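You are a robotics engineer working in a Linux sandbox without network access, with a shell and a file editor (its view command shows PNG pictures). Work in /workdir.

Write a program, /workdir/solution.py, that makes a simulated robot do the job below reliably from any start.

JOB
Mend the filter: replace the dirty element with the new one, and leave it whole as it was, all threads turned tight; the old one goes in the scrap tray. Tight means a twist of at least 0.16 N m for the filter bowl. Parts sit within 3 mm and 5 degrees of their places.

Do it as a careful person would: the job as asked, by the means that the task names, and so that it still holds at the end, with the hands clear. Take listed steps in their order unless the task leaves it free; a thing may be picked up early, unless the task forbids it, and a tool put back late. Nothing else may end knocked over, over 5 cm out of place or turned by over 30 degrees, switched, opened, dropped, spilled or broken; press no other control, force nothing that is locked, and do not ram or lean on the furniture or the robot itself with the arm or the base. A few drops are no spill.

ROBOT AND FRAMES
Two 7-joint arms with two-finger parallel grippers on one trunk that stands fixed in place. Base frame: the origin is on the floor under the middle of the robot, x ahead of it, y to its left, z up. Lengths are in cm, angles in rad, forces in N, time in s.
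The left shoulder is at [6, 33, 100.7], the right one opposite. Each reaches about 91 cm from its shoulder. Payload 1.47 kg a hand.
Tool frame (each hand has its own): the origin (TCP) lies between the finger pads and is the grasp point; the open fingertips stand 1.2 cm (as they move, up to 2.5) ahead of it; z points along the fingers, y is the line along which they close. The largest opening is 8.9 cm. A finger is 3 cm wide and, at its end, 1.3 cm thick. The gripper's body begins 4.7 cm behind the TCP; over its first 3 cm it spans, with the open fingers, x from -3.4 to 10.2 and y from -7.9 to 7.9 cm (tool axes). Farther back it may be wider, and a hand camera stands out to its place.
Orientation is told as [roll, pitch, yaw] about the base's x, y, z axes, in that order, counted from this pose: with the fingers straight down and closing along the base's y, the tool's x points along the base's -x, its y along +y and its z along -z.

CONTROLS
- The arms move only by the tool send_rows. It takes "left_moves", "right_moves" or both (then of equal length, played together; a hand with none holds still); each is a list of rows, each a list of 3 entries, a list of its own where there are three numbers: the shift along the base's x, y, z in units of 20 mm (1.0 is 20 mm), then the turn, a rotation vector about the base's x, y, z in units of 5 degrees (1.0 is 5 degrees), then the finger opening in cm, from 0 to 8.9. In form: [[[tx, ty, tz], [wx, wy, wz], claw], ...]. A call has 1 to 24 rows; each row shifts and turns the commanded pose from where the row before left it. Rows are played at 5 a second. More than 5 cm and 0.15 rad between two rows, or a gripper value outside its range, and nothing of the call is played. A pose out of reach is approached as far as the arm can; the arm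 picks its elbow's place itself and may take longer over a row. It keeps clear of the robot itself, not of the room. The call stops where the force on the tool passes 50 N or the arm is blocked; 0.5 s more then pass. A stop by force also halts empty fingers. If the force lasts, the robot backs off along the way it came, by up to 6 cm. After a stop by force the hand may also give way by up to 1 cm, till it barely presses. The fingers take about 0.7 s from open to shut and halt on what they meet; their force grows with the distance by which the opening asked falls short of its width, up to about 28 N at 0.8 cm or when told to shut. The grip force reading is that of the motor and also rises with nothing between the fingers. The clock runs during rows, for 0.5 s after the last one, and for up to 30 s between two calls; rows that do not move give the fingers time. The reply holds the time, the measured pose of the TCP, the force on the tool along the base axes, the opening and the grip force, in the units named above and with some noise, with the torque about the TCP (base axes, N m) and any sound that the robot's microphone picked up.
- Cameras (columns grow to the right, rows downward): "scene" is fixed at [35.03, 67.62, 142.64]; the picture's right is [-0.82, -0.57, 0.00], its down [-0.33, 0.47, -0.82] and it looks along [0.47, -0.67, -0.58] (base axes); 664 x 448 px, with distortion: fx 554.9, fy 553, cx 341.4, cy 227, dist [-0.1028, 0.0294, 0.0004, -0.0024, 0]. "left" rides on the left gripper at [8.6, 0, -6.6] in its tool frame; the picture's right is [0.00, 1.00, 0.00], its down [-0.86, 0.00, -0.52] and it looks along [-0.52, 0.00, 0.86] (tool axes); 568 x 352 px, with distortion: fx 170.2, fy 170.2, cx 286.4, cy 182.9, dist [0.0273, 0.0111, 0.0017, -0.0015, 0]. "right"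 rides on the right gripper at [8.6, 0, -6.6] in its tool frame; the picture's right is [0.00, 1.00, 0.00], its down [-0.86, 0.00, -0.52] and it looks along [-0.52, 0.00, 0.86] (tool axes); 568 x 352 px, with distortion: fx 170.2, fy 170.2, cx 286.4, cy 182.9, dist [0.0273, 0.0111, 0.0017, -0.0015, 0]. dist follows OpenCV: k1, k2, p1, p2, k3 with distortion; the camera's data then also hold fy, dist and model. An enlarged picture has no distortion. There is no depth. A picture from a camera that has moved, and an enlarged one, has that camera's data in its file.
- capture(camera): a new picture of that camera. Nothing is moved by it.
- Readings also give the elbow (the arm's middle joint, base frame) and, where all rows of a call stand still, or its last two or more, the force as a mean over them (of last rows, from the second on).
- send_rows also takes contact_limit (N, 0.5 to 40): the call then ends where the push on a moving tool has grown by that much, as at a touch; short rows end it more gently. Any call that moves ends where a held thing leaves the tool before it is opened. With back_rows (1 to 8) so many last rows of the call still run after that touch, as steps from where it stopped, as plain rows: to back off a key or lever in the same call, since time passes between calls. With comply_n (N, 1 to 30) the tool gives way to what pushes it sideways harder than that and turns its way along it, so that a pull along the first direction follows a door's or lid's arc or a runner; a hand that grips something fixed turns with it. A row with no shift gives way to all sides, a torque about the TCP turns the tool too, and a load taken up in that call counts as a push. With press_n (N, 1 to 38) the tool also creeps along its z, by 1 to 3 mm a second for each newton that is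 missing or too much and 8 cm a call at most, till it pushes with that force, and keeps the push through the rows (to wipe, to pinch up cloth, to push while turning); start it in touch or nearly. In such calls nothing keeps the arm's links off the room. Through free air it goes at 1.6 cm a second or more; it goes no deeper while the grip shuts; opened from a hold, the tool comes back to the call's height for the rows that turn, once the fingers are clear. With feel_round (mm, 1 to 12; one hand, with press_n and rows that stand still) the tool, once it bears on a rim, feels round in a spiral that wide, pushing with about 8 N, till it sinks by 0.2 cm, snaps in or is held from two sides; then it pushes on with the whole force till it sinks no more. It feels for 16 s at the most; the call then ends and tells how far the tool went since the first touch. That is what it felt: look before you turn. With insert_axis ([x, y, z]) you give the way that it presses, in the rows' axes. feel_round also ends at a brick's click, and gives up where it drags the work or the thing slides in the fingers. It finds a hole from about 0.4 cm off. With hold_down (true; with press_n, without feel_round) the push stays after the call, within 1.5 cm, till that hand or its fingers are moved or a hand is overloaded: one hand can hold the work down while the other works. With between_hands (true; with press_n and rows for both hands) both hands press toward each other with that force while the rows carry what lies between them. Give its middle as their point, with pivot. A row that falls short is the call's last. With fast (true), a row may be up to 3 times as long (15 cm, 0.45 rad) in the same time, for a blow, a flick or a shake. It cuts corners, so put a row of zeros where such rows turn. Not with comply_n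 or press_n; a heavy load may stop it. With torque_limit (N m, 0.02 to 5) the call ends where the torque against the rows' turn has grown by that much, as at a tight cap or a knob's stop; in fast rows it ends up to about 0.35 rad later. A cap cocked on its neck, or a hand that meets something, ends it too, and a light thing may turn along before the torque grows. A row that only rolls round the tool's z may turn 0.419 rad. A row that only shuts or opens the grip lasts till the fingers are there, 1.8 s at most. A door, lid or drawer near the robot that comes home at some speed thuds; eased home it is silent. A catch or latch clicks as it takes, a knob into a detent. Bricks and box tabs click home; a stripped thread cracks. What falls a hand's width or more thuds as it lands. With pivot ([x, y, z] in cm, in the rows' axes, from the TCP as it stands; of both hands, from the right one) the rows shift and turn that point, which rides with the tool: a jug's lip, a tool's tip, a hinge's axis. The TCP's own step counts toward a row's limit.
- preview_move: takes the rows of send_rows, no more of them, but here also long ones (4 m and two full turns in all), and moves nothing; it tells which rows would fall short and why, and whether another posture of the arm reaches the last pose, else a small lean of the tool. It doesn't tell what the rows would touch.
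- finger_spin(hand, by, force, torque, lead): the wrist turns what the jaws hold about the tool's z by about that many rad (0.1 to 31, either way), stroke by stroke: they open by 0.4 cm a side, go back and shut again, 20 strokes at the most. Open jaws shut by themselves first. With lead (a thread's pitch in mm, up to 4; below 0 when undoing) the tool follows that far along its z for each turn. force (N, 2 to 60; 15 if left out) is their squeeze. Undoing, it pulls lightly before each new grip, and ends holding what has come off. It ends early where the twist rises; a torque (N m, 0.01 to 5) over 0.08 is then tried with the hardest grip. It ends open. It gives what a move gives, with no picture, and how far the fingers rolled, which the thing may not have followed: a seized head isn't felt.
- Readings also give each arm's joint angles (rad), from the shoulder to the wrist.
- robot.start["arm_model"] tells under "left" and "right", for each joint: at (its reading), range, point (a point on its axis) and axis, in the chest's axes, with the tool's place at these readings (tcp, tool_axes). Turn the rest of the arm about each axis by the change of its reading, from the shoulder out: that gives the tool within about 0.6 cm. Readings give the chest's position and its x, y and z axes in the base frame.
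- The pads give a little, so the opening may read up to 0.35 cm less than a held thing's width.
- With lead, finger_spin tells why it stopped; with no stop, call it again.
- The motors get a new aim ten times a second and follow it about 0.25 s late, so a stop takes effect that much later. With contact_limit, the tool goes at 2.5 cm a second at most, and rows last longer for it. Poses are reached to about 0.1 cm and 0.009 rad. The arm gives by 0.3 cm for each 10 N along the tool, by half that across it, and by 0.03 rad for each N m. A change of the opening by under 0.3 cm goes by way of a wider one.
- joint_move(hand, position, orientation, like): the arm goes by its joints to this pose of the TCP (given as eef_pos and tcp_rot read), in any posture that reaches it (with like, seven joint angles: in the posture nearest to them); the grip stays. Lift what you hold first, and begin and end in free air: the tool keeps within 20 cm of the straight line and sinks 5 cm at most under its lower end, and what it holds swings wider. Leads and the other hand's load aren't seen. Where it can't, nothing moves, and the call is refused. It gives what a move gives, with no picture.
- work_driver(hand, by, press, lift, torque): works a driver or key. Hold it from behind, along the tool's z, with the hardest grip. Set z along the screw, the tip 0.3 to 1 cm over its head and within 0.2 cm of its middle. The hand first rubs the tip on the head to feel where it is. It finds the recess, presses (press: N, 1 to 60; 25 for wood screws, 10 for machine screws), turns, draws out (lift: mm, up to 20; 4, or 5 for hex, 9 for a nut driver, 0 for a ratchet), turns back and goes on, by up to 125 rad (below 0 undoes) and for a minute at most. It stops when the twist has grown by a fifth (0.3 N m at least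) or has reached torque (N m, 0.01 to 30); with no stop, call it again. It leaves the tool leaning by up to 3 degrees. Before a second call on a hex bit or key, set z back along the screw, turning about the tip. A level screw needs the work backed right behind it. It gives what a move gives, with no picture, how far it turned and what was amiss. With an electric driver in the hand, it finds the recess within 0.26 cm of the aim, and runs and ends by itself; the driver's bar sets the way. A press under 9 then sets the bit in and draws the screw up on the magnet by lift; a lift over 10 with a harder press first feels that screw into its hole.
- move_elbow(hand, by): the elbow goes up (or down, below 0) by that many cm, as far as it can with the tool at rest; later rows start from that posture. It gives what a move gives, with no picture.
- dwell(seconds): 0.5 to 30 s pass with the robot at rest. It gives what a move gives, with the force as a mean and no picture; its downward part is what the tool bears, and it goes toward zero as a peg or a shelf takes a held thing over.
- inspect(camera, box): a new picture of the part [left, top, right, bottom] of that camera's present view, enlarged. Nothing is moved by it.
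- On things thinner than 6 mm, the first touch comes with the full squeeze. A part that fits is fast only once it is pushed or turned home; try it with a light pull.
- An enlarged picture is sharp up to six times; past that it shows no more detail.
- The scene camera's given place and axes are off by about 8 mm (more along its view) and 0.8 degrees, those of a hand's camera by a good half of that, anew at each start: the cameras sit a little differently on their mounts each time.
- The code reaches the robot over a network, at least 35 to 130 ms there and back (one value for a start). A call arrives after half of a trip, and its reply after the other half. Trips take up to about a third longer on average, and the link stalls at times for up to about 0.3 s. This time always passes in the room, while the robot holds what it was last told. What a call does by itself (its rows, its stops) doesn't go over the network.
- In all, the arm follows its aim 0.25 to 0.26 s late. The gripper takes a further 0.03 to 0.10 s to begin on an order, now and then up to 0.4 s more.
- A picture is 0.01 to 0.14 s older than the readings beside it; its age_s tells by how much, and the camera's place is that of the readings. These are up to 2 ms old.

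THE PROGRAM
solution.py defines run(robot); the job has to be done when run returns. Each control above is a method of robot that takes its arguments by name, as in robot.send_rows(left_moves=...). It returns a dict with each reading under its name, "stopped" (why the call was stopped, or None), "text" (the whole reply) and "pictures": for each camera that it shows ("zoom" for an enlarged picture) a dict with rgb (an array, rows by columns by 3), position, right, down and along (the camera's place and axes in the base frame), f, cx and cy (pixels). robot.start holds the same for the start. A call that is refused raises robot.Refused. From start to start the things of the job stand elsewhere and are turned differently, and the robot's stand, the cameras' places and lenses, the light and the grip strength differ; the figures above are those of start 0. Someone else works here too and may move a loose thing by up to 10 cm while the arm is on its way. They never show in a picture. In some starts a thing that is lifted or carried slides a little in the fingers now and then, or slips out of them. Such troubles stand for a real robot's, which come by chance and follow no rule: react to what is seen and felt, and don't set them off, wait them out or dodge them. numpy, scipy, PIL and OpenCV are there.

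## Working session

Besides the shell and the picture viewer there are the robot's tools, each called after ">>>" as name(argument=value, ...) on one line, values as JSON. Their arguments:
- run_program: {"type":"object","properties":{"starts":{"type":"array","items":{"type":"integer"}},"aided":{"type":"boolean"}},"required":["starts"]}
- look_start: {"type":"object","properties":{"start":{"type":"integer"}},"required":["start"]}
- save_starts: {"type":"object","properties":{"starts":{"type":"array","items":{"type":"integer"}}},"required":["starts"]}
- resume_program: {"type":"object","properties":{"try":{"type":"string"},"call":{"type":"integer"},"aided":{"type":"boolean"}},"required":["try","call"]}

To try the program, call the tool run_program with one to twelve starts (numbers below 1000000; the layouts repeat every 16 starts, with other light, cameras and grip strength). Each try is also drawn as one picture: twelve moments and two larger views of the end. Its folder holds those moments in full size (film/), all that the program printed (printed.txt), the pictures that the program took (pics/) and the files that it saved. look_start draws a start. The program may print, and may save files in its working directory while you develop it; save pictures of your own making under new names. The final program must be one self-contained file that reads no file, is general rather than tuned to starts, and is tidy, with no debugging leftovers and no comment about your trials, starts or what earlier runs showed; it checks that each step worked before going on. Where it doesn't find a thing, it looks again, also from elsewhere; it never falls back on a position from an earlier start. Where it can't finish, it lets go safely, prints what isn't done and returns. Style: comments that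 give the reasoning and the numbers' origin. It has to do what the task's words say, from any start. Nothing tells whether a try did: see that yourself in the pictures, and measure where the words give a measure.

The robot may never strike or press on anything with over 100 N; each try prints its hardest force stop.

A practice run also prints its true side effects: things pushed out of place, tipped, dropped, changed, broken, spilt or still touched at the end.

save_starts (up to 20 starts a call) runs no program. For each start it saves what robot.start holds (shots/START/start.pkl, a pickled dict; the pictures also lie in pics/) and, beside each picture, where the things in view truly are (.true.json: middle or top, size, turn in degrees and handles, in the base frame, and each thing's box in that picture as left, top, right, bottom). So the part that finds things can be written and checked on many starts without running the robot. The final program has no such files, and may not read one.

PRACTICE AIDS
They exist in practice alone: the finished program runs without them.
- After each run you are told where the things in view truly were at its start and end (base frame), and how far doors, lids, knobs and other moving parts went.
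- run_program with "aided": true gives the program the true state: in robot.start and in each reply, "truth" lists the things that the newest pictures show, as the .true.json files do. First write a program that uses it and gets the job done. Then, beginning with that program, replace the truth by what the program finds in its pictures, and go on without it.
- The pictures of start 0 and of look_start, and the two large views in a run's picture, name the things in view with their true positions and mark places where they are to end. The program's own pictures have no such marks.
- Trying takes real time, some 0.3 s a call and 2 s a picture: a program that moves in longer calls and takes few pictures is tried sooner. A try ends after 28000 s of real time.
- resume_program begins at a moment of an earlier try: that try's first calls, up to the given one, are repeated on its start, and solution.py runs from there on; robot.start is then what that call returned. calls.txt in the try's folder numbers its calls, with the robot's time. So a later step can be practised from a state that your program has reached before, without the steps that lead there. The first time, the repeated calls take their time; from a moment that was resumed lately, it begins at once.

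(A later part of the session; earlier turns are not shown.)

```bash
cd /workdir && ls && cat build.sh && wc -l src/*.py && cat src/f_job.py
```

```text
__pycache__
_all.py
after.sh
at.sh
build.sh
ctx.sh
data
dev.py
e1.py
e2.py
e3.py
e4.py
ed.py
fault.py
fpar.py
geo.py
geo_tail.py
lay.py
lg.sh
lib0.py
mont.py
offb.py
old
pics
rej.py
rows20.pkl
runs
shots
solution.py
solution_028.py
src
src_019
src_020
src_021
src_024
src_027
src_028
start0
sumr.py
t10.py
t11.py
t12.py
t13.py
t14.py
t15.py
t16.py
t17.py
t18.py
t19.py
t2.py
t20.py
t21.py
t22.py
t23.py
t3.py
t4.py
t5.py
t6.py
t7.py
t8.py
t9.py
tail.py
topple.py
v
yaws.py
#!/bin/bash
# build.sh [extra dev files...]
cd /workdir; cat src/*.py "$@" > solution.py; python3 -m pyflakes solution.py 2>/dev/null | head; python3 -c "import ast;ast.parse(open('solution.py').read())"; wc -l solution.py
  143 src/a_head.py
   51 src/b_things.py
  311 src/c_vision.py
  243 src/d_hand.py
  339 src/e_bench.py
  492 src/f_job.py
 1579 total

# ---------------------------------------------------------------------------
# The job
# ---------------------------------------------------------------------------

STROKE = 5.0        # of the wrist's 6.1 rad of travel
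TIGHT = 0.21        # over the 0.16 N m asked by three times its error, and short of the hard stop at 0.3
TRIES = 16          # standing a fallen part up may take several grips, each with a move


class Job:
    def __init__(self, robot):
        self.hands = [Hand(robot, "left"), Hand(robot, "right")]
        self.active = None      # the hand that is over the bench; the other is at rest
        self.bench = None
        self.home = None        # the bowl's pose as it was found
        self.lost = None        # a part that has left the fingers and is not found yet

    # Getting about

    def travel(self, hand, goal):
        """With the other hand at rest, go up, across and down at the lowest height that is free."""
        if self.active not in (None, hand):
            self.park()
        self.active, start = hand, hand.aim
        if hand.load:
            # A load is kept low, but with a wider gap, as it may slide down in the fingers.
            points = np.concatenate([hand_points(hand.width), part_points(*hand.load)])
            held, least, height = hand.load.shape, 2.5, goal.origin[2]
        else:
            points = hand_points(hand.opening)
            held, least, height = None, 1.5, max(start.origin[2], goal.origin[2])

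        def at(height):
            return [Frame(at_height(end.origin, height), end.axes) for end in (start, goal)]

        def gap(height):
            poses = [at(height)[0], *hand.way(*at(height), 2.0)]
            return min(least, self.bench.clearance(poses, points, held).min())

        if self.bench and gap(height) < least:
            height = max(height + np.arange(0, 24, 1.5), key=gap)
        for pose in (*at(height), goal):
            hand.move(pose)

    def park(self):
        """Take the working hand to rest, and undo the drift of its elbow."""
        hand = self.active
        self.travel(hand, hand.rest_pose(np.clip(hand.twist(), 1.2, TURN - 1.2)))
        hand.unfold()

    def nearest(self, point):
        return min(self.hands, key=lambda hand: norm(point - hand.shoulder))

    def lookouts(self):
        """Hands and their poses for a look over all that the arms reach, at shoulder height."""
        for twist, ahead, inwards in ((None, 51, (13, 33)), (math.pi, 58, (33, 13, -8))):
            for hand in self.hands:
                for inward in inwards:
                    point = hand.shoulder + (ahead, -inward * np.sign(hand.shoulder[1]), 5)
                    yield hand, hand.pose(point, twist or hand.plain)

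    def over(self, shape):
        """The nearer hand and its poses for a look from two sides at where the part last was."""
        if shape in self.bench.parts:
            point = at_height(middle(shape, self.bench.parts[shape]), self.bench.height + 20)
            hand = self.nearest(point)
            for twist in (hand.plain, math.pi):
                yield hand, hand.pose(point, twist)

    def headroom(self, tool, shape):
        """How far the open hand has to rise from a grip to be 1.5 cm over the part."""
        top = part_points(shape, self.bench.parts[shape])[:, 2].max()
        return top + 1.5 - tool.place(hand_points(opening_for(shape)))[:, 2].min()

    # Finding things

    def spot(self, shape, search=True):
        """Look for the part from where the hand is and note its pose; gives the view or None."""
        wide = self.active.look()
        last = self.bench.parts.get(shape)
        for guess in self.bench.guesses(wide, shape) if search else [last]:
            pose, free = self.bench.resting(shape, guess)
            if view := self.active.enlarge(wide, shape, pose):
                pose, share = fit([view], shape, align(view, shape, pose, free), free)
                if (share > (FOUND if guess is last else FOUND_ANEW)
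                        and has_colour(view, shape, pose) and self.bench.has_room(shape, pose)):
                    pose = (last or pose).moved_to(pose.origin, pose.z)
                    if shape is BOWL and stands(pose):
                        pose = turned_to_fin(view, pose)
                    self.bench.parts[shape] = pose
                    return view
        return None

    def find(self, shape):
        """Look for the part: twice from here, as it may be moving, and then from elsewhere."""
        if self.spot(shape) or self.spot(shape):
            return
        for hand, pose in itertools.chain(self.over(shape), self.lookouts()):
            self.travel(hand, pose)
            if self.spot(shape):
                return
        raise Failed(f"the {shape.name} was not found")

    def find_tray(self):
        """Look for the tray from here, and then from higher up."""
        hand = self.active
        above = at_height(self.bench.tray.origin, self.bench.height + 22)
        twists = [hand.twist(), hand.plain, math.pi]
        while not (tray := tray_in(hand.look(), [self.bench.height])):
            if not twists:
                raise Failed("the scrap tray was not found")
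            self.travel(hand, hand.pose(above, twists.pop(0), 0.2))
        self.bench.tray = tray

    def calibrate(self, hand):
        """Fit the bowl's pose and the camera's place on the hand together.

        The bowl stands fast, so views from all sides tell the two apart; those with a lean
        do so for the height as well. The farther hand has to lean in all its views, so it takes
        the bowl's place as the nearer one has found it.
        """
        views, feet = [], []
        backward = hand.twist() > math.pi
        for twist, lean in ((LEAST_TWIST, 0.5), (1.7, 0.0), (math.pi, 0.5), (4.7, 0.0)):
            tool = hand.pose(middle(BOWL, self.bench.parts[BOWL]), TURN - twist if backward else twist, lean)
            # At 10 cm from its middle, the fingertips pass some 4 cm over the bowl.
            self.travel(hand, tool.shifted(-10 * tool.z))
            if view := self.spot(BOWL):
                views.append(view)
                feet.append(self.bench.parts[BOWL].origin)
        if len(views) < 3:
            raise Failed(f"the {hand.side} camera does not show the bowl from enough sides")
        # A first estimate: each view has the bowl off by the camera's shift, which turns with the hand.
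        slopes = np.concatenate([np.hstack([np.eye(3), -view.told.axes]) for view in views])
        foot = np.linalg.lstsq(slopes, np.concatenate(feet), rcond=None)[0][:3]
        pose = self.home or upright(foot, self.bench.parts[BOWL].yaw)
        shifts = [(pose.origin - seen) @ view.told.axes for view, seen in zip(views, feet)]
        hand.mount = hand.mount.shifted(np.mean(shifts, 0))
        pose, share = fit(views, BOWL, pose, play([0.0 if self.home else 1.0] * 3), calibrate=True)
        if share < FOUND:
            raise Failed(f"the {hand.side} camera's views of the bowl do not agree")
        self.home = self.bench.parts[BOWL] = pose

    def survey(self):
        """Find the tray, the filter and the new element, and calibrate the cameras."""
        for hand in self.hands:
            hand.unfold()
        views, tray = [], None
        for hand, pose in self.lookouts():
            self.travel(hand, pose)
            views.append(hand.look())
            # The tray's size tells the bench's height to about 2 cm; a second view of the bench
            # fills in what the first has hidden.
            if len(views) > 1 and (tray := tray_in(views[-1], hand.shoulder[2] - np.arange(10, 45, 0.5))):
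                break
        if not tray:
            raise Failed("the scrap tray was not found")
        self.bench = Bench(tray)
        self.find(BOWL)
        for hand in sorted(self.hands, key=lambda hand: norm(self.bench.parts[BOWL].origin - hand.shoulder)):
            self.calibrate(hand)
        self.bench.map(views)
        self.bench.parts[OLD] = upright(self.bench.seat(OLD))
        self.travel(*next(self.lookouts()))
        self.find(NEW)

    # Picking up and setting down

    def pick_up(self, shape, goal):
        """Grip the part in a way that serves for the goal, or else for a spot on the way there.

        Where there is none, take up a part that is in the way, or drag this one toward the open.
        """
        bench = self.bench
        centre = middle(shape, bench.parts[shape])
        # A free spot is at least 9 cm from any other part.
        near = [part for part in bench.loose(shape) if apart(middle(part, bench.parts[part]), centre) < 8.5]
        if not (self.take(shape, goal)
                or any(self.take(part, bench.free_spot(part)) for part in (shape, *near))
                or self.drag(shape)):
            raise Failed(f"the {shape.name} is where the fingers cannot get at it")

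    def cheapest(self, planner, *arguments):
        """The hand for which the planner finds the better way, and that way; None if neither has one."""
        options = [(hand, *planner(hand, *arguments)) for hand in self.hands]
        hand, cost, *way = min(options, key=lambda option: option[1] + 0.3 * (option[0] is not self.active))
        return (hand, *way) if cost < np.inf else None

    def drag(self, shape):
        """Press lightly on the part with the shut fingertips and draw it along; False if there is no way."""
        plan = self.cheapest(self.bench.best_drag, shape)
        if not plan or self.bench.on_filter(self.bench.parts[shape]):
            return False
        hand, tool, shift = plan
        hand.set_fingers(0.0)
        self.travel(hand, tool.shifted(UP * 2.5))
        if hand.probe(-4.0, limit=3):
            hand.send(hand.way(hand.aim, hand.aim.shifted(shift), 0.4), press_n=4, insert_axis=[0, 0, -1])
        hand.probe(10.0, limit=12, step=1.0)
        hand.set_fingers(opening_for(shape))
        self.find(shape)
        self.find_tray()
        return True

    def take(self, shape, goal):
        """Try for a grip on the part that serves for the goal; False if there is none to try."""
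        plan = self.cheapest(self.bench.best_grasp, shape, goal)
        if plan:
            self.grip(shape, *plan)
        return bool(plan)

    def grip(self, shape, hand, tool, pose):
        """Grip the part with the tool's pose planned for it, unless it is no longer there."""
        on_part = pose.inverse() @ tool
        rise = self.headroom(tool, shape)
        hand.set_fingers(opening_for(shape))
        self.travel(hand, tool.shifted(UP * rise))
        self.bench.parts[shape] = pose
        self.find(shape)
        seen = self.bench.parts[shape]
        if not same_place(shape, seen, pose, 1.0):
            return
        tool = pose.moved_to(seen.origin, seen.z) @ on_part
        self.travel(hand, tool.shifted(UP * rise))
        # Someone may move it even now, so feel the way down and look again before shutting.
        there = (not hand.probe(-rise, limit=5) and self.spot(shape, search=False)
                 and same_place(shape, self.bench.parts[shape], seen, 0.5))
        if not (there and hand.grip(shape)):
            hand.set_fingers(opening_for(shape))
            hand.probe(tool.origin[2] + rise - hand.aim.origin[2], limit=10)
            return
        hand.take_on(shape, self.bench.parts[shape])
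        # Nothing is forced: the part has to come away with a light pull.
        if hand.probe(2.0, limit=12):
            self.let_go(hand)
            raise Failed(f"the {shape.name} does not come away")

    def hover(self, hand, goal):
        """Bring the load over the goal; gives the tool's pose for setting it down, or None."""
        tool = self.bench.best_put(hand, hand.load, goal)[1]
        if tool:
            self.travel(hand, tool.shifted(UP * goal.hover))
        return tool

    def put(self, hand, goal):
        """Set the load down by touch and let go; False if it does not get home and is still held."""
        shape = hand.load.shape
        tool = self.hover(hand, goal)
        if tool and self.bench.in_tray(goal.point):
            # The tray is loose, and may have been moved.
            self.find_tray()
            goal = self.bench.in_scrap()
            tool = self.hover(hand, goal)
        if not tool:
            return False
        hand.check_load()
        tool = set_down(tool, hand.load, goal.point)
        # Pause 1.2 cm over the seat's edge, to allow for a part that slides on the way.
        pause = goal.entry + 1.2
        hand.move(tool.shifted(UP * goal.hover))
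        touched = hand.probe(pause - goal.hover)
        if not touched:
            if goal.entry:
                hand.creep_to(tool.shifted(UP * pause))
            # Seen from its end, a part may sit up to 2 cm higher in the grip than it seems.
            touched = hand.probe(-pause - 2.5, step=0.25)

        def short():
            return hand.tool.origin[2] - set_down(hand.tool, hand.load, goal.point).origin[2]

        # After an early touch, look again. A part that does not show in the grip has slid far,
        # and is best left where it touches the bench.
        slid = touched and short() > goal.slack and not hand.check_load()
        if touched and goal.slack < short() < goal.entry + 0.8:
            # It bears on the edge of its seat.
            hand.send([hand.aim] * 4, press_n=8, feel_round=5, insert_axis=[0, 0, -1])
        if (touched and short() < goal.slack) or (slid and not goal.entry):
            self.let_go(hand)
            self.find(shape)
            if self.bench.in_tray(goal.point):
                self.find_tray()
            return True
        hand.probe(tool.origin[2] + goal.hover - hand.aim.origin[2], limit=12)
        self.bench.note_taken(goal.point)
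        return False

    def let_go(self, hand):
        shape = hand.load.shape
        self.bench.parts[shape] = hand.tool @ hand.load.pose
        hand.set_fingers(opening_for(shape))
        hand.move(hand.aim.shifted(UP * self.headroom(hand.aim, shape)))

    def carry(self, shape, where, arrived):
        """Bring the part to the goal that where() gives, until it is seen to have arrived."""
        for _ in range(TRIES):
            if self.active.cramped:
                self.park()
            if load := self.active.load:
                # Where this grip does not serve, or it is another part, set that on the bench.
                if not (load.shape is shape and self.put(self.active, where())):
                    self.put(self.active, self.bench.free_spot(load.shape))
            elif arrived(self.bench.parts[shape]):
                return
            else:
                self.pick_up(shape, where())
        raise Failed(f"the {shape.name} could not be put in its place")

    def recover(self):
        """After an upset, rise clear, straighten the arm out, and look for a part that was lost."""
        hand = self.active
        if hand.load and not hand.holds():
            self.lost = hand.load.shape
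            self.bench.parts[self.lost], hand.load = hand.tool @ hand.load.pose, None
        elif hand.load and self.may_be_fast(hand):
            self.let_go(hand)
        if not hand.load:
            hand.set_fingers(max(hand.opening, hand.width + 1))
        hand.rise_clear()
        if hand.cramped or not self.lost:
            self.park()
        if self.lost:
            hand.set_fingers(OPEN)
            self.find(self.lost)
            # It may have struck the other things on the bench.
            self.find_tray()
            for shape in self.bench.loose(self.lost):
                self.travel(*next(self.over(shape)))
                self.find(shape)
            self.lost = None

    def may_be_fast(self, hand):
        """Whether the load is down on the filter, from where it must not be pulled."""
        pose = hand.tool @ hand.load.pose
        return self.bench.on_filter(pose) and pose.origin[2] < self.bench.seat(hand.load.shape)[2] + 1.0

    def persist(self, step):
        """Do the step, going on after each upset from the state that it left."""
        for attempt in range(TRIES):
            try:
                if attempt:
                    self.recover()
                return step()
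            except Upset as upset:
                print(upset)
        raise Failed("it was upset again and again")

    # The thread

    def grip_bowl(self, hand, twist):
        """Take a fresh grip on the bowl where it stands on the filter, squarely on its axis."""
        pose = hand.tool @ hand.load.pose if hand.load else self.bench.parts[BOWL]
        self.bench.parts[BOWL] = pose = pose.moved_to(at_height(self.home.origin, pose.origin[2]), UP)
        tool = hand.pose(pose.origin + UP * BOWL.holds[0], twist)
        if hand.load:
            hand.set_fingers(2 * BOWL.radius + 1.2)
            hand.roll(twist - hand.twist(), step=0.38)
        else:
            rise = self.headroom(tool, BOWL)
            self.travel(hand, tool.shifted(UP * rise))
            hand.set_fingers(opening_for(BOWL))
            if hand.probe(-rise, limit=5):
                raise Upset("the fingers do not get round the bowl")
        hand.creep_to(tool)
        if not hand.grip(BOWL):
            hand.set_fingers(opening_for(BOWL))
            raise Upset("the fingers do not hold the bowl")
        hand.take_on(BOWL, pose)

    def wind(self, hand, angle, **options):
        """Turn the bowl (above 0 undoes it), stroke by stroke; True if the twist stopped that."""
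        way = np.sign(angle)
        while abs(angle) > 1e-3:
            travel = STROKE / 2 + way * (math.pi - hand.twist())
            if not hand.load or travel < min(abs(angle), 0.5):
                self.grip_bowl(hand, math.pi - way * STROKE / 2)
                travel = STROKE
            stroke = way * min(abs(angle), travel)
            if hand.roll(stroke, stroke / TURN * PITCH, **options):
                return True
            angle -= stroke
        return False

    def unscrew(self):
        """Undo the bowl until a light pull lifts it; ends with the bowl in the hand."""
        hand = self.nearest(self.home.origin)
        angle = THREAD_TURNS * TURN + 0.8
        for _ in range(4):
            if self.wind(hand, angle, torque_limit=1.5):
                raise Failed("the bowl does not turn")
            height = hand.aim.origin[2]
            if not hand.probe(1.5, limit=10, step=0.3):
                return
            hand.move(Frame(at_height(hand.aim.origin, height), hand.aim.axes))
            angle = TURN
        raise Failed("the bowl does not come off its thread")

    def screw_on(self):
        """Screw the bowl down from the start of its thread; True if it ends tight and home."""
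        hand = self.nearest(self.home.origin)
        # The seal is squeezed over the last 0.55 rad, by 0.5 N m a rad; then comes a hard stop.
        # So wind briskly only till short of that, and go on in small steps.
        self.wind(hand, 0.7 - THREAD_TURNS * TURN, torque_limit=0.25)
        felt, twist, left = [0.0] * 3 + [hand.torque[2]], 0.0, 1.5 * TURN
        while twist < TIGHT and left > 0:
            step = 0.04 if max(felt[-2:]) > 0.12 else 0.1
            self.wind(hand, -step)
            # The twist fades at rest, so it is read as each step ends. One reading is off by
            # 0.03 N m; the mean of the last four by half that, and it lags by 0.03.
            felt.append(hand.torque[2])
            twist, left = np.mean(felt[-4:]), left - step
        self.let_go(hand)
        self.find(BOWL)
        print(f"the bowl's last steps took {twist:.2f} N m")
        return twist >= TIGHT and self.is_home(BOWL, self.bench.parts[BOWL])

    # The steps

    def is_home(self, shape, pose):
        return norm(pose.origin - self.bench.seat(shape)) < 0.3 and pose.z[2] > math.cos(math.radians(5))

    def take_bowl_off(self):
        if not self.active.load and self.bench.on_filter(self.bench.parts[BOWL]):
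            self.unscrew()
        self.carry(BOWL, lambda: self.bench.free_spot(BOWL),
                   lambda pose: stands(pose) and self.bench.gap_round(BOWL, pose) > 2.0)

    def scrap_old_element(self):
        def in_tray(pose):
            return self.bench.in_tray(middle(OLD, pose))

        if not self.active.load and in_tray(self.bench.parts[OLD]):
            # It has fallen in, and may lie anyhow: set it down properly, if the fingers can get at it.
            for _ in range(3):
                if self.take(OLD, self.bench.in_scrap()) or not self.drag(OLD):
                    break
        self.carry(OLD, self.bench.in_scrap, in_tray)

    def fit_new_element(self):
        entry = SPIGOT_TOP - BOSS_TOP
        goal = Goal(self.bench.seat(NEW), entry + 2.5, slack=entry / 2, lean=0.65, entry=entry)
        self.carry(NEW, lambda: goal, lambda pose: self.is_home(NEW, pose))

    def put_bowl_on(self):
        if not self.bench.on_filter(self.bench.parts[BOWL]):
            # A bowl that has slipped may hang askew on the element, or may have knocked it off.
            self.take_bowl_off()
            self.find(NEW)
            self.fit_new_element()
        start = self.bench.seat(BOWL) + UP * THREAD_TURNS * PITCH
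        entry = self.bench.seat(NEW)[2] - start[2]
        # The thread takes wherever it is begun, and the bowl is tight 0.08 rad short of whole
        # turns from there; so it is put on pointing nearly as it was found.
        goal = Goal(start, entry + NEW.length + 2.5, lean=0.65, entry=entry, yaw=self.home.yaw - 0.08)
        for attempt in range(3):
            if attempt:
                self.unscrew()
            self.carry(BOWL, lambda: goal, self.bench.on_filter)
            if self.screw_on():
                return
        raise Failed("the bowl does not go tight on its thread")

    def withdraw(self):
        """Set down what is still held, and take the hands away."""
        hand = self.active
        if hand is None:
            return
        if hand.load and not self.may_be_fast(hand):
            self.put(hand, self.bench.free_spot(hand.load.shape))
        if hand.load:
            hand.probe(self.bench.height - hand.aim.origin[2])
            self.let_go(hand)
        self.park()


def run(robot):
    job = Job(robot)
    steps = [("find the parts", job.survey),
             ("take the bowl off", job.take_bowl_off),
             ("put the dirty element in the scrap tray", job.scrap_old_element),
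             ("fit the new element", job.fit_new_element),
             ("screw the bowl on tight", job.put_bowl_on)]
    try:
        while steps:
            job.persist(steps[0][1])
            print("done:", steps.pop(0)[0])
    except (Failed, Upset, robot.Refused) as reason:
        print(f"stopped, as {reason}. Not done: {'; '.join(name for name, _ in steps)}")
    try:
        job.withdraw()
    except (Failed, Upset, robot.Refused) as reason:
        print(f"the hands are not clear, as {reason}")
```

```bash
cd /workdir && cat src/a_head.py src/b_things.py src/c_vision.py
```

```text
"""Replace the element of a vacuum filter.

The bowl is unscrewed and stood on the bench, the dirty element goes into the
scrap tray, the new one onto the spigot, and the bowl is screwed on again.
Every part is found with the hand cameras by fitting its outline, is looked at
again just before it is touched, and is set down by touch.

Lengths are in cm, angles in rad, forces in N and twists in N m; all are in the
base frame unless said otherwise.
"""
import itertools
import math
from collections import namedtuple

import cv2
import numpy as np
from scipy import ndimage
from scipy.spatial.transform import Rotation

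UP = np.array([0.0, 0.0, 1.0])
TURN = 2 * math.pi
ALL_ROUND = np.radians(np.arange(0, 360, 15))


class Failed(Exception):
    """A step cannot be finished."""


class Upset(Exception):
    """A part has left the fingers or a move was stopped: look again and go on from there."""


# ---------------------------------------------------------------------------
# Geometry
# ---------------------------------------------------------------------------

def norm(v):
    return np.linalg.norm(v, axis=-1)


def unit(v):
    return v / np.maximum(norm(v), 1e-9)[..., None]


def dot(a, b):
    return np.sum(a * b, axis=-1)


def apart(a, b):
    """Horizontal distance."""
    return norm((a - b)[..., :2])


def level(angle):
    """The horizontal unit vector with this bearing."""
    return np.stack([np.cos(angle), np.sin(angle), np.zeros_like(angle)], -1)


def bearing(v):
    return math.atan2(v[1], v[0])


def wrap(angle, period=TURN):
    return (angle + period / 2) % period - period / 2


def at_height(p, z):
    return np.array([p[0], p[1], z])


def rotation(vector):
    return Rotation.from_rotvec(vector).as_matrix()


def swing(a, b):
    """The shortest rotation vector that turns direction a into direction b."""
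    normal = np.cross(a, b + [1e-7, 0, 0])
    return unit(normal) * math.atan2(norm(normal), dot(a, b))


def grid(*ranges):
    """All combinations of the values, one to a row."""
    return np.stack(np.meshgrid(*ranges, indexing="ij"), -1).reshape(-1, len(ranges))


def around(reach, step):
    count = round(reach / step)
    return np.arange(-count, count + 1) * step


class Frame(namedtuple("Frame", "origin axes")):
    """A pose. A part's origin is the middle of its foot and its z points to its top."""

    @property
    def z(self):
        return self.axes[:, 2]

    @property
    def yaw(self):
        return bearing(self.axes[:, 0])

    def place(self, points):
        return self.origin + np.asarray(points) @ self.axes.T

    def __matmul__(self, inner):
        return Frame(self.place(inner.origin), self.axes @ inner.axes)

    def inverse(self):
        return Frame(-self.origin @ self.axes, self.axes.T)

    def shifted(self, by):
        return Frame(self.origin + by, self.axes)

    def turned(self, vector, pivot=None):
        pivot = self.origin if pivot is None else pivot
        turn = rotation(vector)
        return Frame(pivot + turn @ (self.origin - pivot), turn @ self.axes)

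    def moved_to(self, origin, z):
        return Frame(origin, rotation(swing(self.z, z)) @ self.axes)


def upright(foot, yaw=0.0):
    return Frame(foot, rotation(UP * yaw))


Box = namedtuple("Box", "frame low high")


def distance(points, boxes):
    """From each point to the nearest box; below zero inside one."""
    nearest = np.full(points.shape[:-1], np.inf)
    for frame, low, high in boxes:
        local = (points - frame.origin) @ frame.axes
        out = np.maximum(low - local, local - high)
        nearest = np.minimum(nearest, norm(np.maximum(out, 0)) + np.minimum(out.max(-1), 0))
    return nearest


def fill(low, high, step=2.0):
    """Points all through a box, its corners among them."""
    return grid(*[np.linspace(a, b, math.ceil(abs(b - a) / step) + 1) for a, b in zip(low, high)])


# ---------------------------------------------------------------------------
# The things of the job; their sizes were measured in enlarged pictures
# ---------------------------------------------------------------------------

# Each part is a cylinder with two coloured bands, and is known by their four rims. A rim has
# a height over the foot, a radius, and the side (+1 is up) on which its band lies; an outer
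# rim also bounds an end face.
Rim = namedtuple("Rim", "height radius side outer")
# holds: how far over the foot the TCP may grip it, the usual place first.
Shape = namedtuple("Shape", "name length radius colour rims holds")

BOWL = Shape("bowl", 9.0, 2.7, "black",
             (Rim(0.04, 2.74, 1, True), Rim(1.5, 2.6, -1, False),
              Rim(6.54, 2.62, 1, False), Rim(7.2, 2.69, -1, True)), (5.1, 3.7, 2.2, 0.8))
CAPS = (Rim(0.0, 1.55, 1, True), Rim(0.42, 1.45, -1, False),
        Rim(4.5, 1.54, 1, False), Rim(4.87, 1.54, -1, True))
NEW = Shape("new element", 5.0, 1.55, "bright blue", CAPS, (3.3, 4.2, 5.2, 5.9))
OLD = Shape("dirty element", 5.0, 1.55, "dull blue", CAPS, NEW.holds)

# The step in a colour's layer (see View.layer) that makes a clear edge: about a third of
# that between a band and the grey bench.
EDGE = {"black": 0.35, "bright blue": 0.18, "dull blue": 0.08}

BOWL_SEAT = 4.5     # the tight bowl's foot, over the bench
BOSS_TOP = 5.5      # the brass boss, on which an element stands
SPIGOT_TOP = 7.1
PITCH = 0.2         # of the bowl's thread
THREAD_TURNS = 3
TRAY_SIZE = np.array([14.0, 11.0])
TRAY_RIM = 3.5
TRAY_FLOOR = 0.4

# The fixed machine as boxes (low corner, high corner). The origin is on the bench under the
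# filter's axis, and x points from there squarely at the motor.
MACHINE = np.array([
    [(-4.0, -6.0, 0), (4.0, 6.0, 0.5)],             # the filter's plate
    [(-3.3, -4.0, 0), (3.3, 4.0, BOWL_SEAT)],       # its head
    [(-1.0, -7.0, 0), (1.0, 5.5, 3.6)],             # its ports
    [(-2.2, -2.2, 0), (2.2, 2.2, BOSS_TOP)],
    [(-0.7, -0.7, 0), (0.7, 0.7, SPIGOT_TOP)],
    [(-0.7, -10.0, 0), (1.1, -7.0, 3.4)],           # the hose, a quarter circle
    [(0.2, -12.0, 0), (2.7, -10.0, 3.4)],
    [(2.0, -13.8, 0), (8.0, -11.8, 3.4)],
    [(7.0, -20.0, 0), (17.0, 7.0, 0.5)],            # the pump's plate
    [(7.7, -17.2, 0), (16.3, 5.3, 9.5)],            # motor and pump
    [(10.5, -16.5, 0), (13.8, -10.3, 16.4)],        # gauge
    [(20.0, -80.0, 0), (60.0, 80.0, 27.0)],         # the card stands behind the pump: keep out
])
MOTOR = np.array([12.0, -2.0, 4.8])                 # the middle of the blue motor


# ---------------------------------------------------------------------------
# Seeing
# ---------------------------------------------------------------------------

# The share of an outline that has to lie on edges: where the part is expected, and elsewhere.
# The card's print and the bench's edge can give up to a half by chance.
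FOUND, FOUND_ANEW = 0.5, 0.63


def finger_boxes(opening):
    """The fingers and their links as (low, high) corners in the tool frame."""
    # The tips swing forward as they shut, from 1.2 to 2.5 cm ahead of the TCP.
    tip = 2.5 - 1.3 * (opening / 8.9) ** 2
    gap = opening / 2
    one = np.array([[(-1.5, gap, -2.5), (1.5, gap + 1.3, tip)],
                    [(-1.8, gap + 0.3, -7.0), (1.8, gap + 3.3, -1.2)]])
    return np.concatenate([one, one * (1, -1, 1)])


class View:
    """A hand camera's picture, with the camera's place corrected by the hand's calibration."""

    def __init__(self, picture, hand):
        self.picture, self.hand = picture, hand
        self.tool, self.opening = hand.tool, hand.width
        self.told = Frame(np.array(picture["position"], float),
                          np.array([picture[k] for k in ("right", "down", "along")], float).T)
        self.layers = {}

    @property
    def camera(self):
        return self.told @ self.hand.mount

    def project(self, points):
        """Column and row of each point."""
        pic, camera = self.picture, self.camera
        local = (points - camera.origin) @ camera.axes
        depth = np.maximum(local[..., 2], 1e-3)
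        x, y = np.clip(local[..., 0] / depth, -3, 3), np.clip(local[..., 1] / depth, -3, 3)
        if "dist" in pic:
            k1, k2, p1, p2, k3 = pic["dist"]
            r2 = x * x + y * y
            gain = 1 + r2 * (k1 + r2 * (k2 + r2 * k3))
            x, y = (x * gain + 2 * p1 * x * y + p2 * (r2 + 2 * x * x),
                    y * gain + 2 * p2 * x * y + p1 * (r2 + 2 * y * y))
        return pic["f"] * x + pic["cx"], pic.get("fy", pic["f"]) * y + pic["cy"]

    def pixel(self, point):
        """The size of a pixel at that point."""
        return max(dot(point - self.camera.origin, self.camera.z), 1.0) / self.picture["f"]

    def layer(self, colour):
        """How much each pixel has of the colour, as ratios, which the light hardly changes."""
        if colour not in self.layers:
            smooth = cv2.GaussianBlur(self.picture["rgb"].astype(np.float32), (0, 0), 0.7)
            r, g, b = smooth.transpose(2, 0, 1)
            # The added 15 and 30 keep the grain of dark pixels down.
            if colour == "black":
                self.layers[colour] = -np.log((r + g + b) / 3 + 15)
            elif colour == "red":
                self.layers[colour] = (r - (g + b) / 2) / (r + (g + b) / 2 + 30)
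            else:
                self.layers[colour] = (b - r) / (b + r + 30)
        return self.layers[colour]

    def sample(self, image, points):
        column, row = self.project(points)
        return ndimage.map_coordinates(image, [row, column], order=1, cval=np.nan)

    def sees(self, points):
        """Which points are in the picture and not behind the gripper."""
        column, row = self.project(points)
        rows, columns = self.picture["rgb"].shape[:2]
        seen = (column > 2) & (column < columns - 3) & (row > 2) & (row < rows - 3)
        eye = self.tool.inverse().place(self.camera.origin)
        ray = self.tool.inverse().place(points) - eye + 1e-9
        for low, high in [*finger_boxes(self.opening), ((-3.4, -8, -12), (3.4, 8, -4.7))]:
            a, b = (low - eye) / ray, (high - eye) / ray
            enter, leave = np.minimum(a, b).max(-1), np.maximum(a, b).min(-1)
            seen &= (enter > leave) | (enter > 1) | (leave < 0)
        return seen


def outline(shape, foot, axis, eye, count):
    """Points on the edges of a part's bands as seen from the eye, for one pose or many.

    Also gives, for each, the direction across the edge into the band, and whether it shows.
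    """
    foot, axis = foot[..., None, :], axis[..., None, :]
    above = dot(eye - foot, axis)
    aside = eye - foot - above[..., None] * axis + 1e-6
    toward = unit(aside)
    across = np.cross(axis, toward)
    # The wall shows as far round as the line of sight grazes it; end on, it does not show.
    graze = np.arccos(np.minimum(1, shape.radius / norm(aside)))
    wall = graze > 0.4
    spread = np.linspace(-1, 1, count)
    points, normals, shown = [], [], []
    for rim in shape.rims:
        # Of an end that faces the eye the far half is an edge; of other rims the near half.
        face = rim.outer & ((above - rim.height) * rim.side < 0)
        angle = np.where(face, math.pi + spread * (math.pi - graze), spread * graze * 0.85)
        radial = np.cos(angle)[..., None] * toward + np.sin(angle)[..., None] * across
        point = foot + rim.height * axis + rim.radius * radial
        normal = unit(np.cross(np.cross(axis, radial), point - eye))
        points.append(point)
        normals.append(normal * np.sign(dot(normal, rim.side * axis - rim.outer * radial))[..., None])
        shown.append(np.broadcast_to(face | wall, angle.shape))
    flanks = np.repeat([-1, 1], count // 8)
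    share = np.tile(np.linspace(0, 1, count // 8 + 2)[1:-1], 2)[:, None]
    for low, high in (shape.rims[:2], shape.rims[2:]):
        angle = graze * flanks
        radial = np.cos(angle)[..., None] * toward + np.sin(angle)[..., None] * across
        height = low.height + share * (high.height - low.height)
        points.append(foot + height * axis + max(low.radius, high.radius) * radial)
        normals.append(-radial)
        shown.append(np.broadcast_to(wall, angle.shape))
    return np.concatenate(points, -2), np.concatenate(normals, -2), np.concatenate(shown, -1)


def contrast(view, shape, feet, axes, offset):
    """For many poses, how well the picture steps into the part's colour along their outline."""
    layer, scores = view.layer(shape.colour), []
    for first in range(0, len(feet), 4000):
        batch = slice(first, first + 4000)
        points, normals, shown = outline(shape, feet[batch], axes[batch], view.camera.origin, 9)
        step = view.sample(layer, points + offset * normals) - view.sample(layer, points - offset * normals)
        step = np.nan_to_num(np.tanh(step / EDGE[shape.colour])) * shown
        # A lone ring, seen end on, is weaker evidence than a whole outline.
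        scores.append(step.sum(-1) / np.maximum(shown.sum(-1), 18))
    return np.concatenate(scores)


def edges(view, shape, pose, reach):
    """Search across the outline for the picture's edges.

    Gives the outline's points in sight, their normals, and how far along these an edge lies
    (nan where there is none).
    """
    points, normals, shown = outline(shape, pose.origin, pose.z, view.camera.origin, 32)
    shown = shown & view.sees(points)
    points, normals = points[shown], normals[shown]
    step = view.pixel(middle(shape, pose)) / 2
    steps = around(max(reach, 3 * step) + 4 * step, step)
    profile = view.sample(view.layer(shape.colour), points[:, None] + steps[:, None] * normals[:, None])
    rise = np.nan_to_num(profile[:, 8:] - profile[:, :-8]) / EDGE[shape.colour]
    steps = steps[4:-4]
    # Take the nearest strong rise, and place it by its centre of weight.
    peak = np.argmax(np.tanh(rise / 3) * np.exp(-0.5 * (steps / steps[-1]) ** 2), axis=1)
    near = np.abs(np.arange(len(steps)) - peak[:, None]) <= 4
    strength = (rise * near).max(1, initial=0)
    weight = np.maximum(rise - 0.5 * strength[:, None], 0) * near + 1e-9
    shift = (weight * steps).sum(1) / weight.sum(1)
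    return points, normals, np.where(strength > 0.5, shift, np.nan)


def middle(shape, pose):
    return pose.origin + pose.z * shape.length / 2


def play(shift, turn=(0, 0, 0), axes=np.eye(3)):
    """How far a pose may be off: likely shifts along and turns about the axes, as six twists."""
    return np.diag([*shift, *turn]) @ np.kron(np.eye(2), axes.T)


def fit(views, shape, pose, free, calibrate=False):
    """Move a part's pose, within its play, until its outline lies on the edges in the views.

    With calibrate, the camera's place on the hand is fitted too. Gives the pose and the share
    of the outline that lies on an edge.
    """
    hand = views[0].hand
    # A hand camera is off by about 0.5 cm and 0.008 rad.
    loose = play((0.5,) * 3, (0.008,) * 3) * calibrate
    # Unknowns, each in units of its likely size: 6 of the part, 6 of the camera, and 1 for
    # blur, which makes all bands look wider or narrower (by some 0.03 cm).
    total = np.zeros(13)
    for reach in (0.4, 0.25, 0.15, 0.1, 0.1):
        slopes, shifts = [], []
        for view in views:
            points, normals, shift = edges(view, shape, pose, reach)
            eye, axes = view.camera
            by_part = np.hstack([normals, np.cross(points - middle(shape, pose), normals)])
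            by_camera = -np.hstack([normals @ axes, np.cross(points - eye, normals) @ axes])
            slopes.append(np.hstack([by_part @ free.T, by_camera @ loose, np.full((len(shift), 1), 0.03)]))
            shifts.append(shift)
        slopes, shifts = np.concatenate(slopes), np.concatenate(shifts)
        found = ~np.isnan(shifts)
        slopes, shifts = slopes[found], shifts[found]
        change = np.zeros(13)
        total[12] = 0
        for _ in range(5):
            # Stray edges count for little. Neighbours err alike, so each counts as 0.15 cm off.
            weight = 1 / (1 + ((shifts - slopes @ change) / (reach / 3)) ** 2) / 0.15 ** 2
            change = np.linalg.solve(slopes.T @ (slopes * weight[:, None]) + np.eye(13),
                                     slopes.T @ (weight * shifts) - total)
        total += change
        twist, correction = change[:6] @ free, change[6:12] @ loose
        pose = pose.turned(twist[3:], middle(shape, pose)).shifted(twist[:3])
        hand.mount = hand.mount @ Frame(correction[:3], rotation(correction[3:]))
    close = np.abs(shifts - slopes @ change) < max(0.06, views[0].pixel(middle(shape, pose)))
    return pose, close.sum() / max(len(found), 40)


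def align(view, shape, pose, free):
    """The pose within the play whose outline has the most contrast: a start for fit."""
    scatter = np.random.default_rng(0).uniform(-1, 1, (3000, 6)) @ free
    # All over the play at first, and then ever closer round the best so far.
    for spread, offset in ((1.3, 0.25), (0.5, 0.15), (0.2, 0.15)):
        axes = Rotation.from_rotvec(spread * scatter[:, 3:]).apply(pose.z)
        feet = middle(shape, pose) + spread * scatter[:, :3] - axes * shape.length / 2
        best = np.argmax(contrast(view, shape, feet, axes, offset))
        pose = pose.moved_to(feet[best], axes[best])
    return pose


def has_colour(view, shape, pose):
    """Whether the bands in that pose have this part's colour, which alone tells the elements apart.

    In the blue layer the new one's caps read 0.4 to 0.55, the dirty one's and the bowl's bands
    -0.1 to 0.25, and the red tray, on whose rims an outline may happen to fit, under -0.4.
    """
    points, normals, shown = outline(shape, pose.origin, pose.z, view.camera.origin, 32)
    within = (points + 0.15 * normals)[shown & view.sees(points)]
    blue = np.nanmedian(view.sample(view.layer("bright blue"), within))
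    return blue > 0.3 if shape is NEW else -0.2 < blue < 0.35


def candidates(view, shape, middles, axes, count):
    """The best few poses with one of these middles and one of these axes, no two near each other."""
    middles = middles[view.sees(middles)]
    if not len(middles):
        return
    middles, axes = np.repeat(middles, len(axes), 0), np.tile(axes, (len(middles), 1))
    feet = middles - axes * shape.length / 2
    scores = contrast(view, shape, feet, axes, 0.3)
    for _ in range(count):
        best = np.argmax(scores)
        if scores[best] < 0.25:
            return
        yield upright(feet[best]).moved_to(feet[best], axes[best])
        scores[apart(middles, middles[best]) < shape.radius] = 0


def turned_to_fin(view, pose):
    """The standing bowl's pose, turned the shorter way so that its x runs along the fin on its top.

    From above, the fin's long edges are the strongest straight lines on the cap.
    """
    top = pose.origin + UP * (BOWL.length - 0.4)
    if unit(view.camera.origin - top)[2] < 0.6:
        return pose
    angles = np.radians(np.arange(0, 180, 0.5))[:, None, None]
    along = around(1.6, 0.1)[:, None] * level(angles)
    across = around(1.3, 0.05)[:, None, None] * level(angles + TURN / 4)
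    steps = np.diff(view.sample(view.layer("black"), top + along + across).mean(2), axis=1)
    fin = angles.ravel()[np.argmax(np.nan_to_num(steps ** 2).sum(1))]
    return pose.turned(UP * wrap(fin - pose.yaw, math.pi))


def filled_hull(points, size):
    """A picture of that size that is 1 within the hull of the points (column, row) and else 0."""
    image = np.zeros(size, np.float32)
    if len(points):
        cv2.fillConvexPoly(image, cv2.convexHull(np.array(points, np.int32)), 1.0)
    return image


def largest_piece(mask):
    labels, _ = ndimage.label(mask)
    return mask & (labels == np.argmax(np.bincount(labels[mask], minlength=1)))


def red_patch(view):
    """The largest red patch, filled out to its hull: the tray with its label and contents."""
    red = (view.layer("red") > 0.25).astype(np.uint8)
    contours, _ = cv2.findContours(red, cv2.RETR_EXTERNAL, cv2.CHAIN_APPROX_SIMPLE)
    # A finger may cut the tray in two, so all pieces of some size count.
    least = max([60] + [cv2.contourArea(c) / 8 for c in contours])
    return filled_hull([point for c in contours if cv2.contourArea(c) >= least for point in c], red.shape)


def tray_in(view, benches):
    """The tray's pose, or None. Of several heights of the bench, the one that fits best is taken.

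    A spot belongs to the tray if both the bench there and the rim over it fall into the red
    patch. At the right height these spots make a rectangle of the tray's size.
    """
    patch = red_patch(view)
    # The walls slope a little, so the floor is smaller than the rim.
    widened = ndimage.maximum_filter(patch, 5)
    spots = view.tool.origin * (1, 1, 0) + grid(around(40, 0.4), around(56, 0.4), [0])
    best, least = None, 1.5
    for bench in benches:
        inside = spots[view.sample(patch, spots + (bench + TRAY_RIM) * UP) > 0.5]
        inside = inside[view.sample(widened, inside + bench * UP) > 0.5]
        if len(inside) < 100:
            continue
        centre, size, degrees = cv2.minAreaRect(inside[:, :2].astype(np.float32))
        misfit = norm(np.sort(size)[::-1] - TRAY_SIZE)
        if misfit < least:
            yaw = math.radians(degrees + (90 if size[0] < size[1] else 0))
            best, least = upright(at_height(centre, bench), yaw), misfit
    if best and len(benches) > 1:
        # A tray that is partly out of sight looks smaller, and would give a wrong height.
        x, y = TRAY_SIZE / 2 + 1
        if not view.sees(best.place(grid((-x, x), (-y, y), (0, TRAY_RIM)))).all():
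            return None
    return best
```

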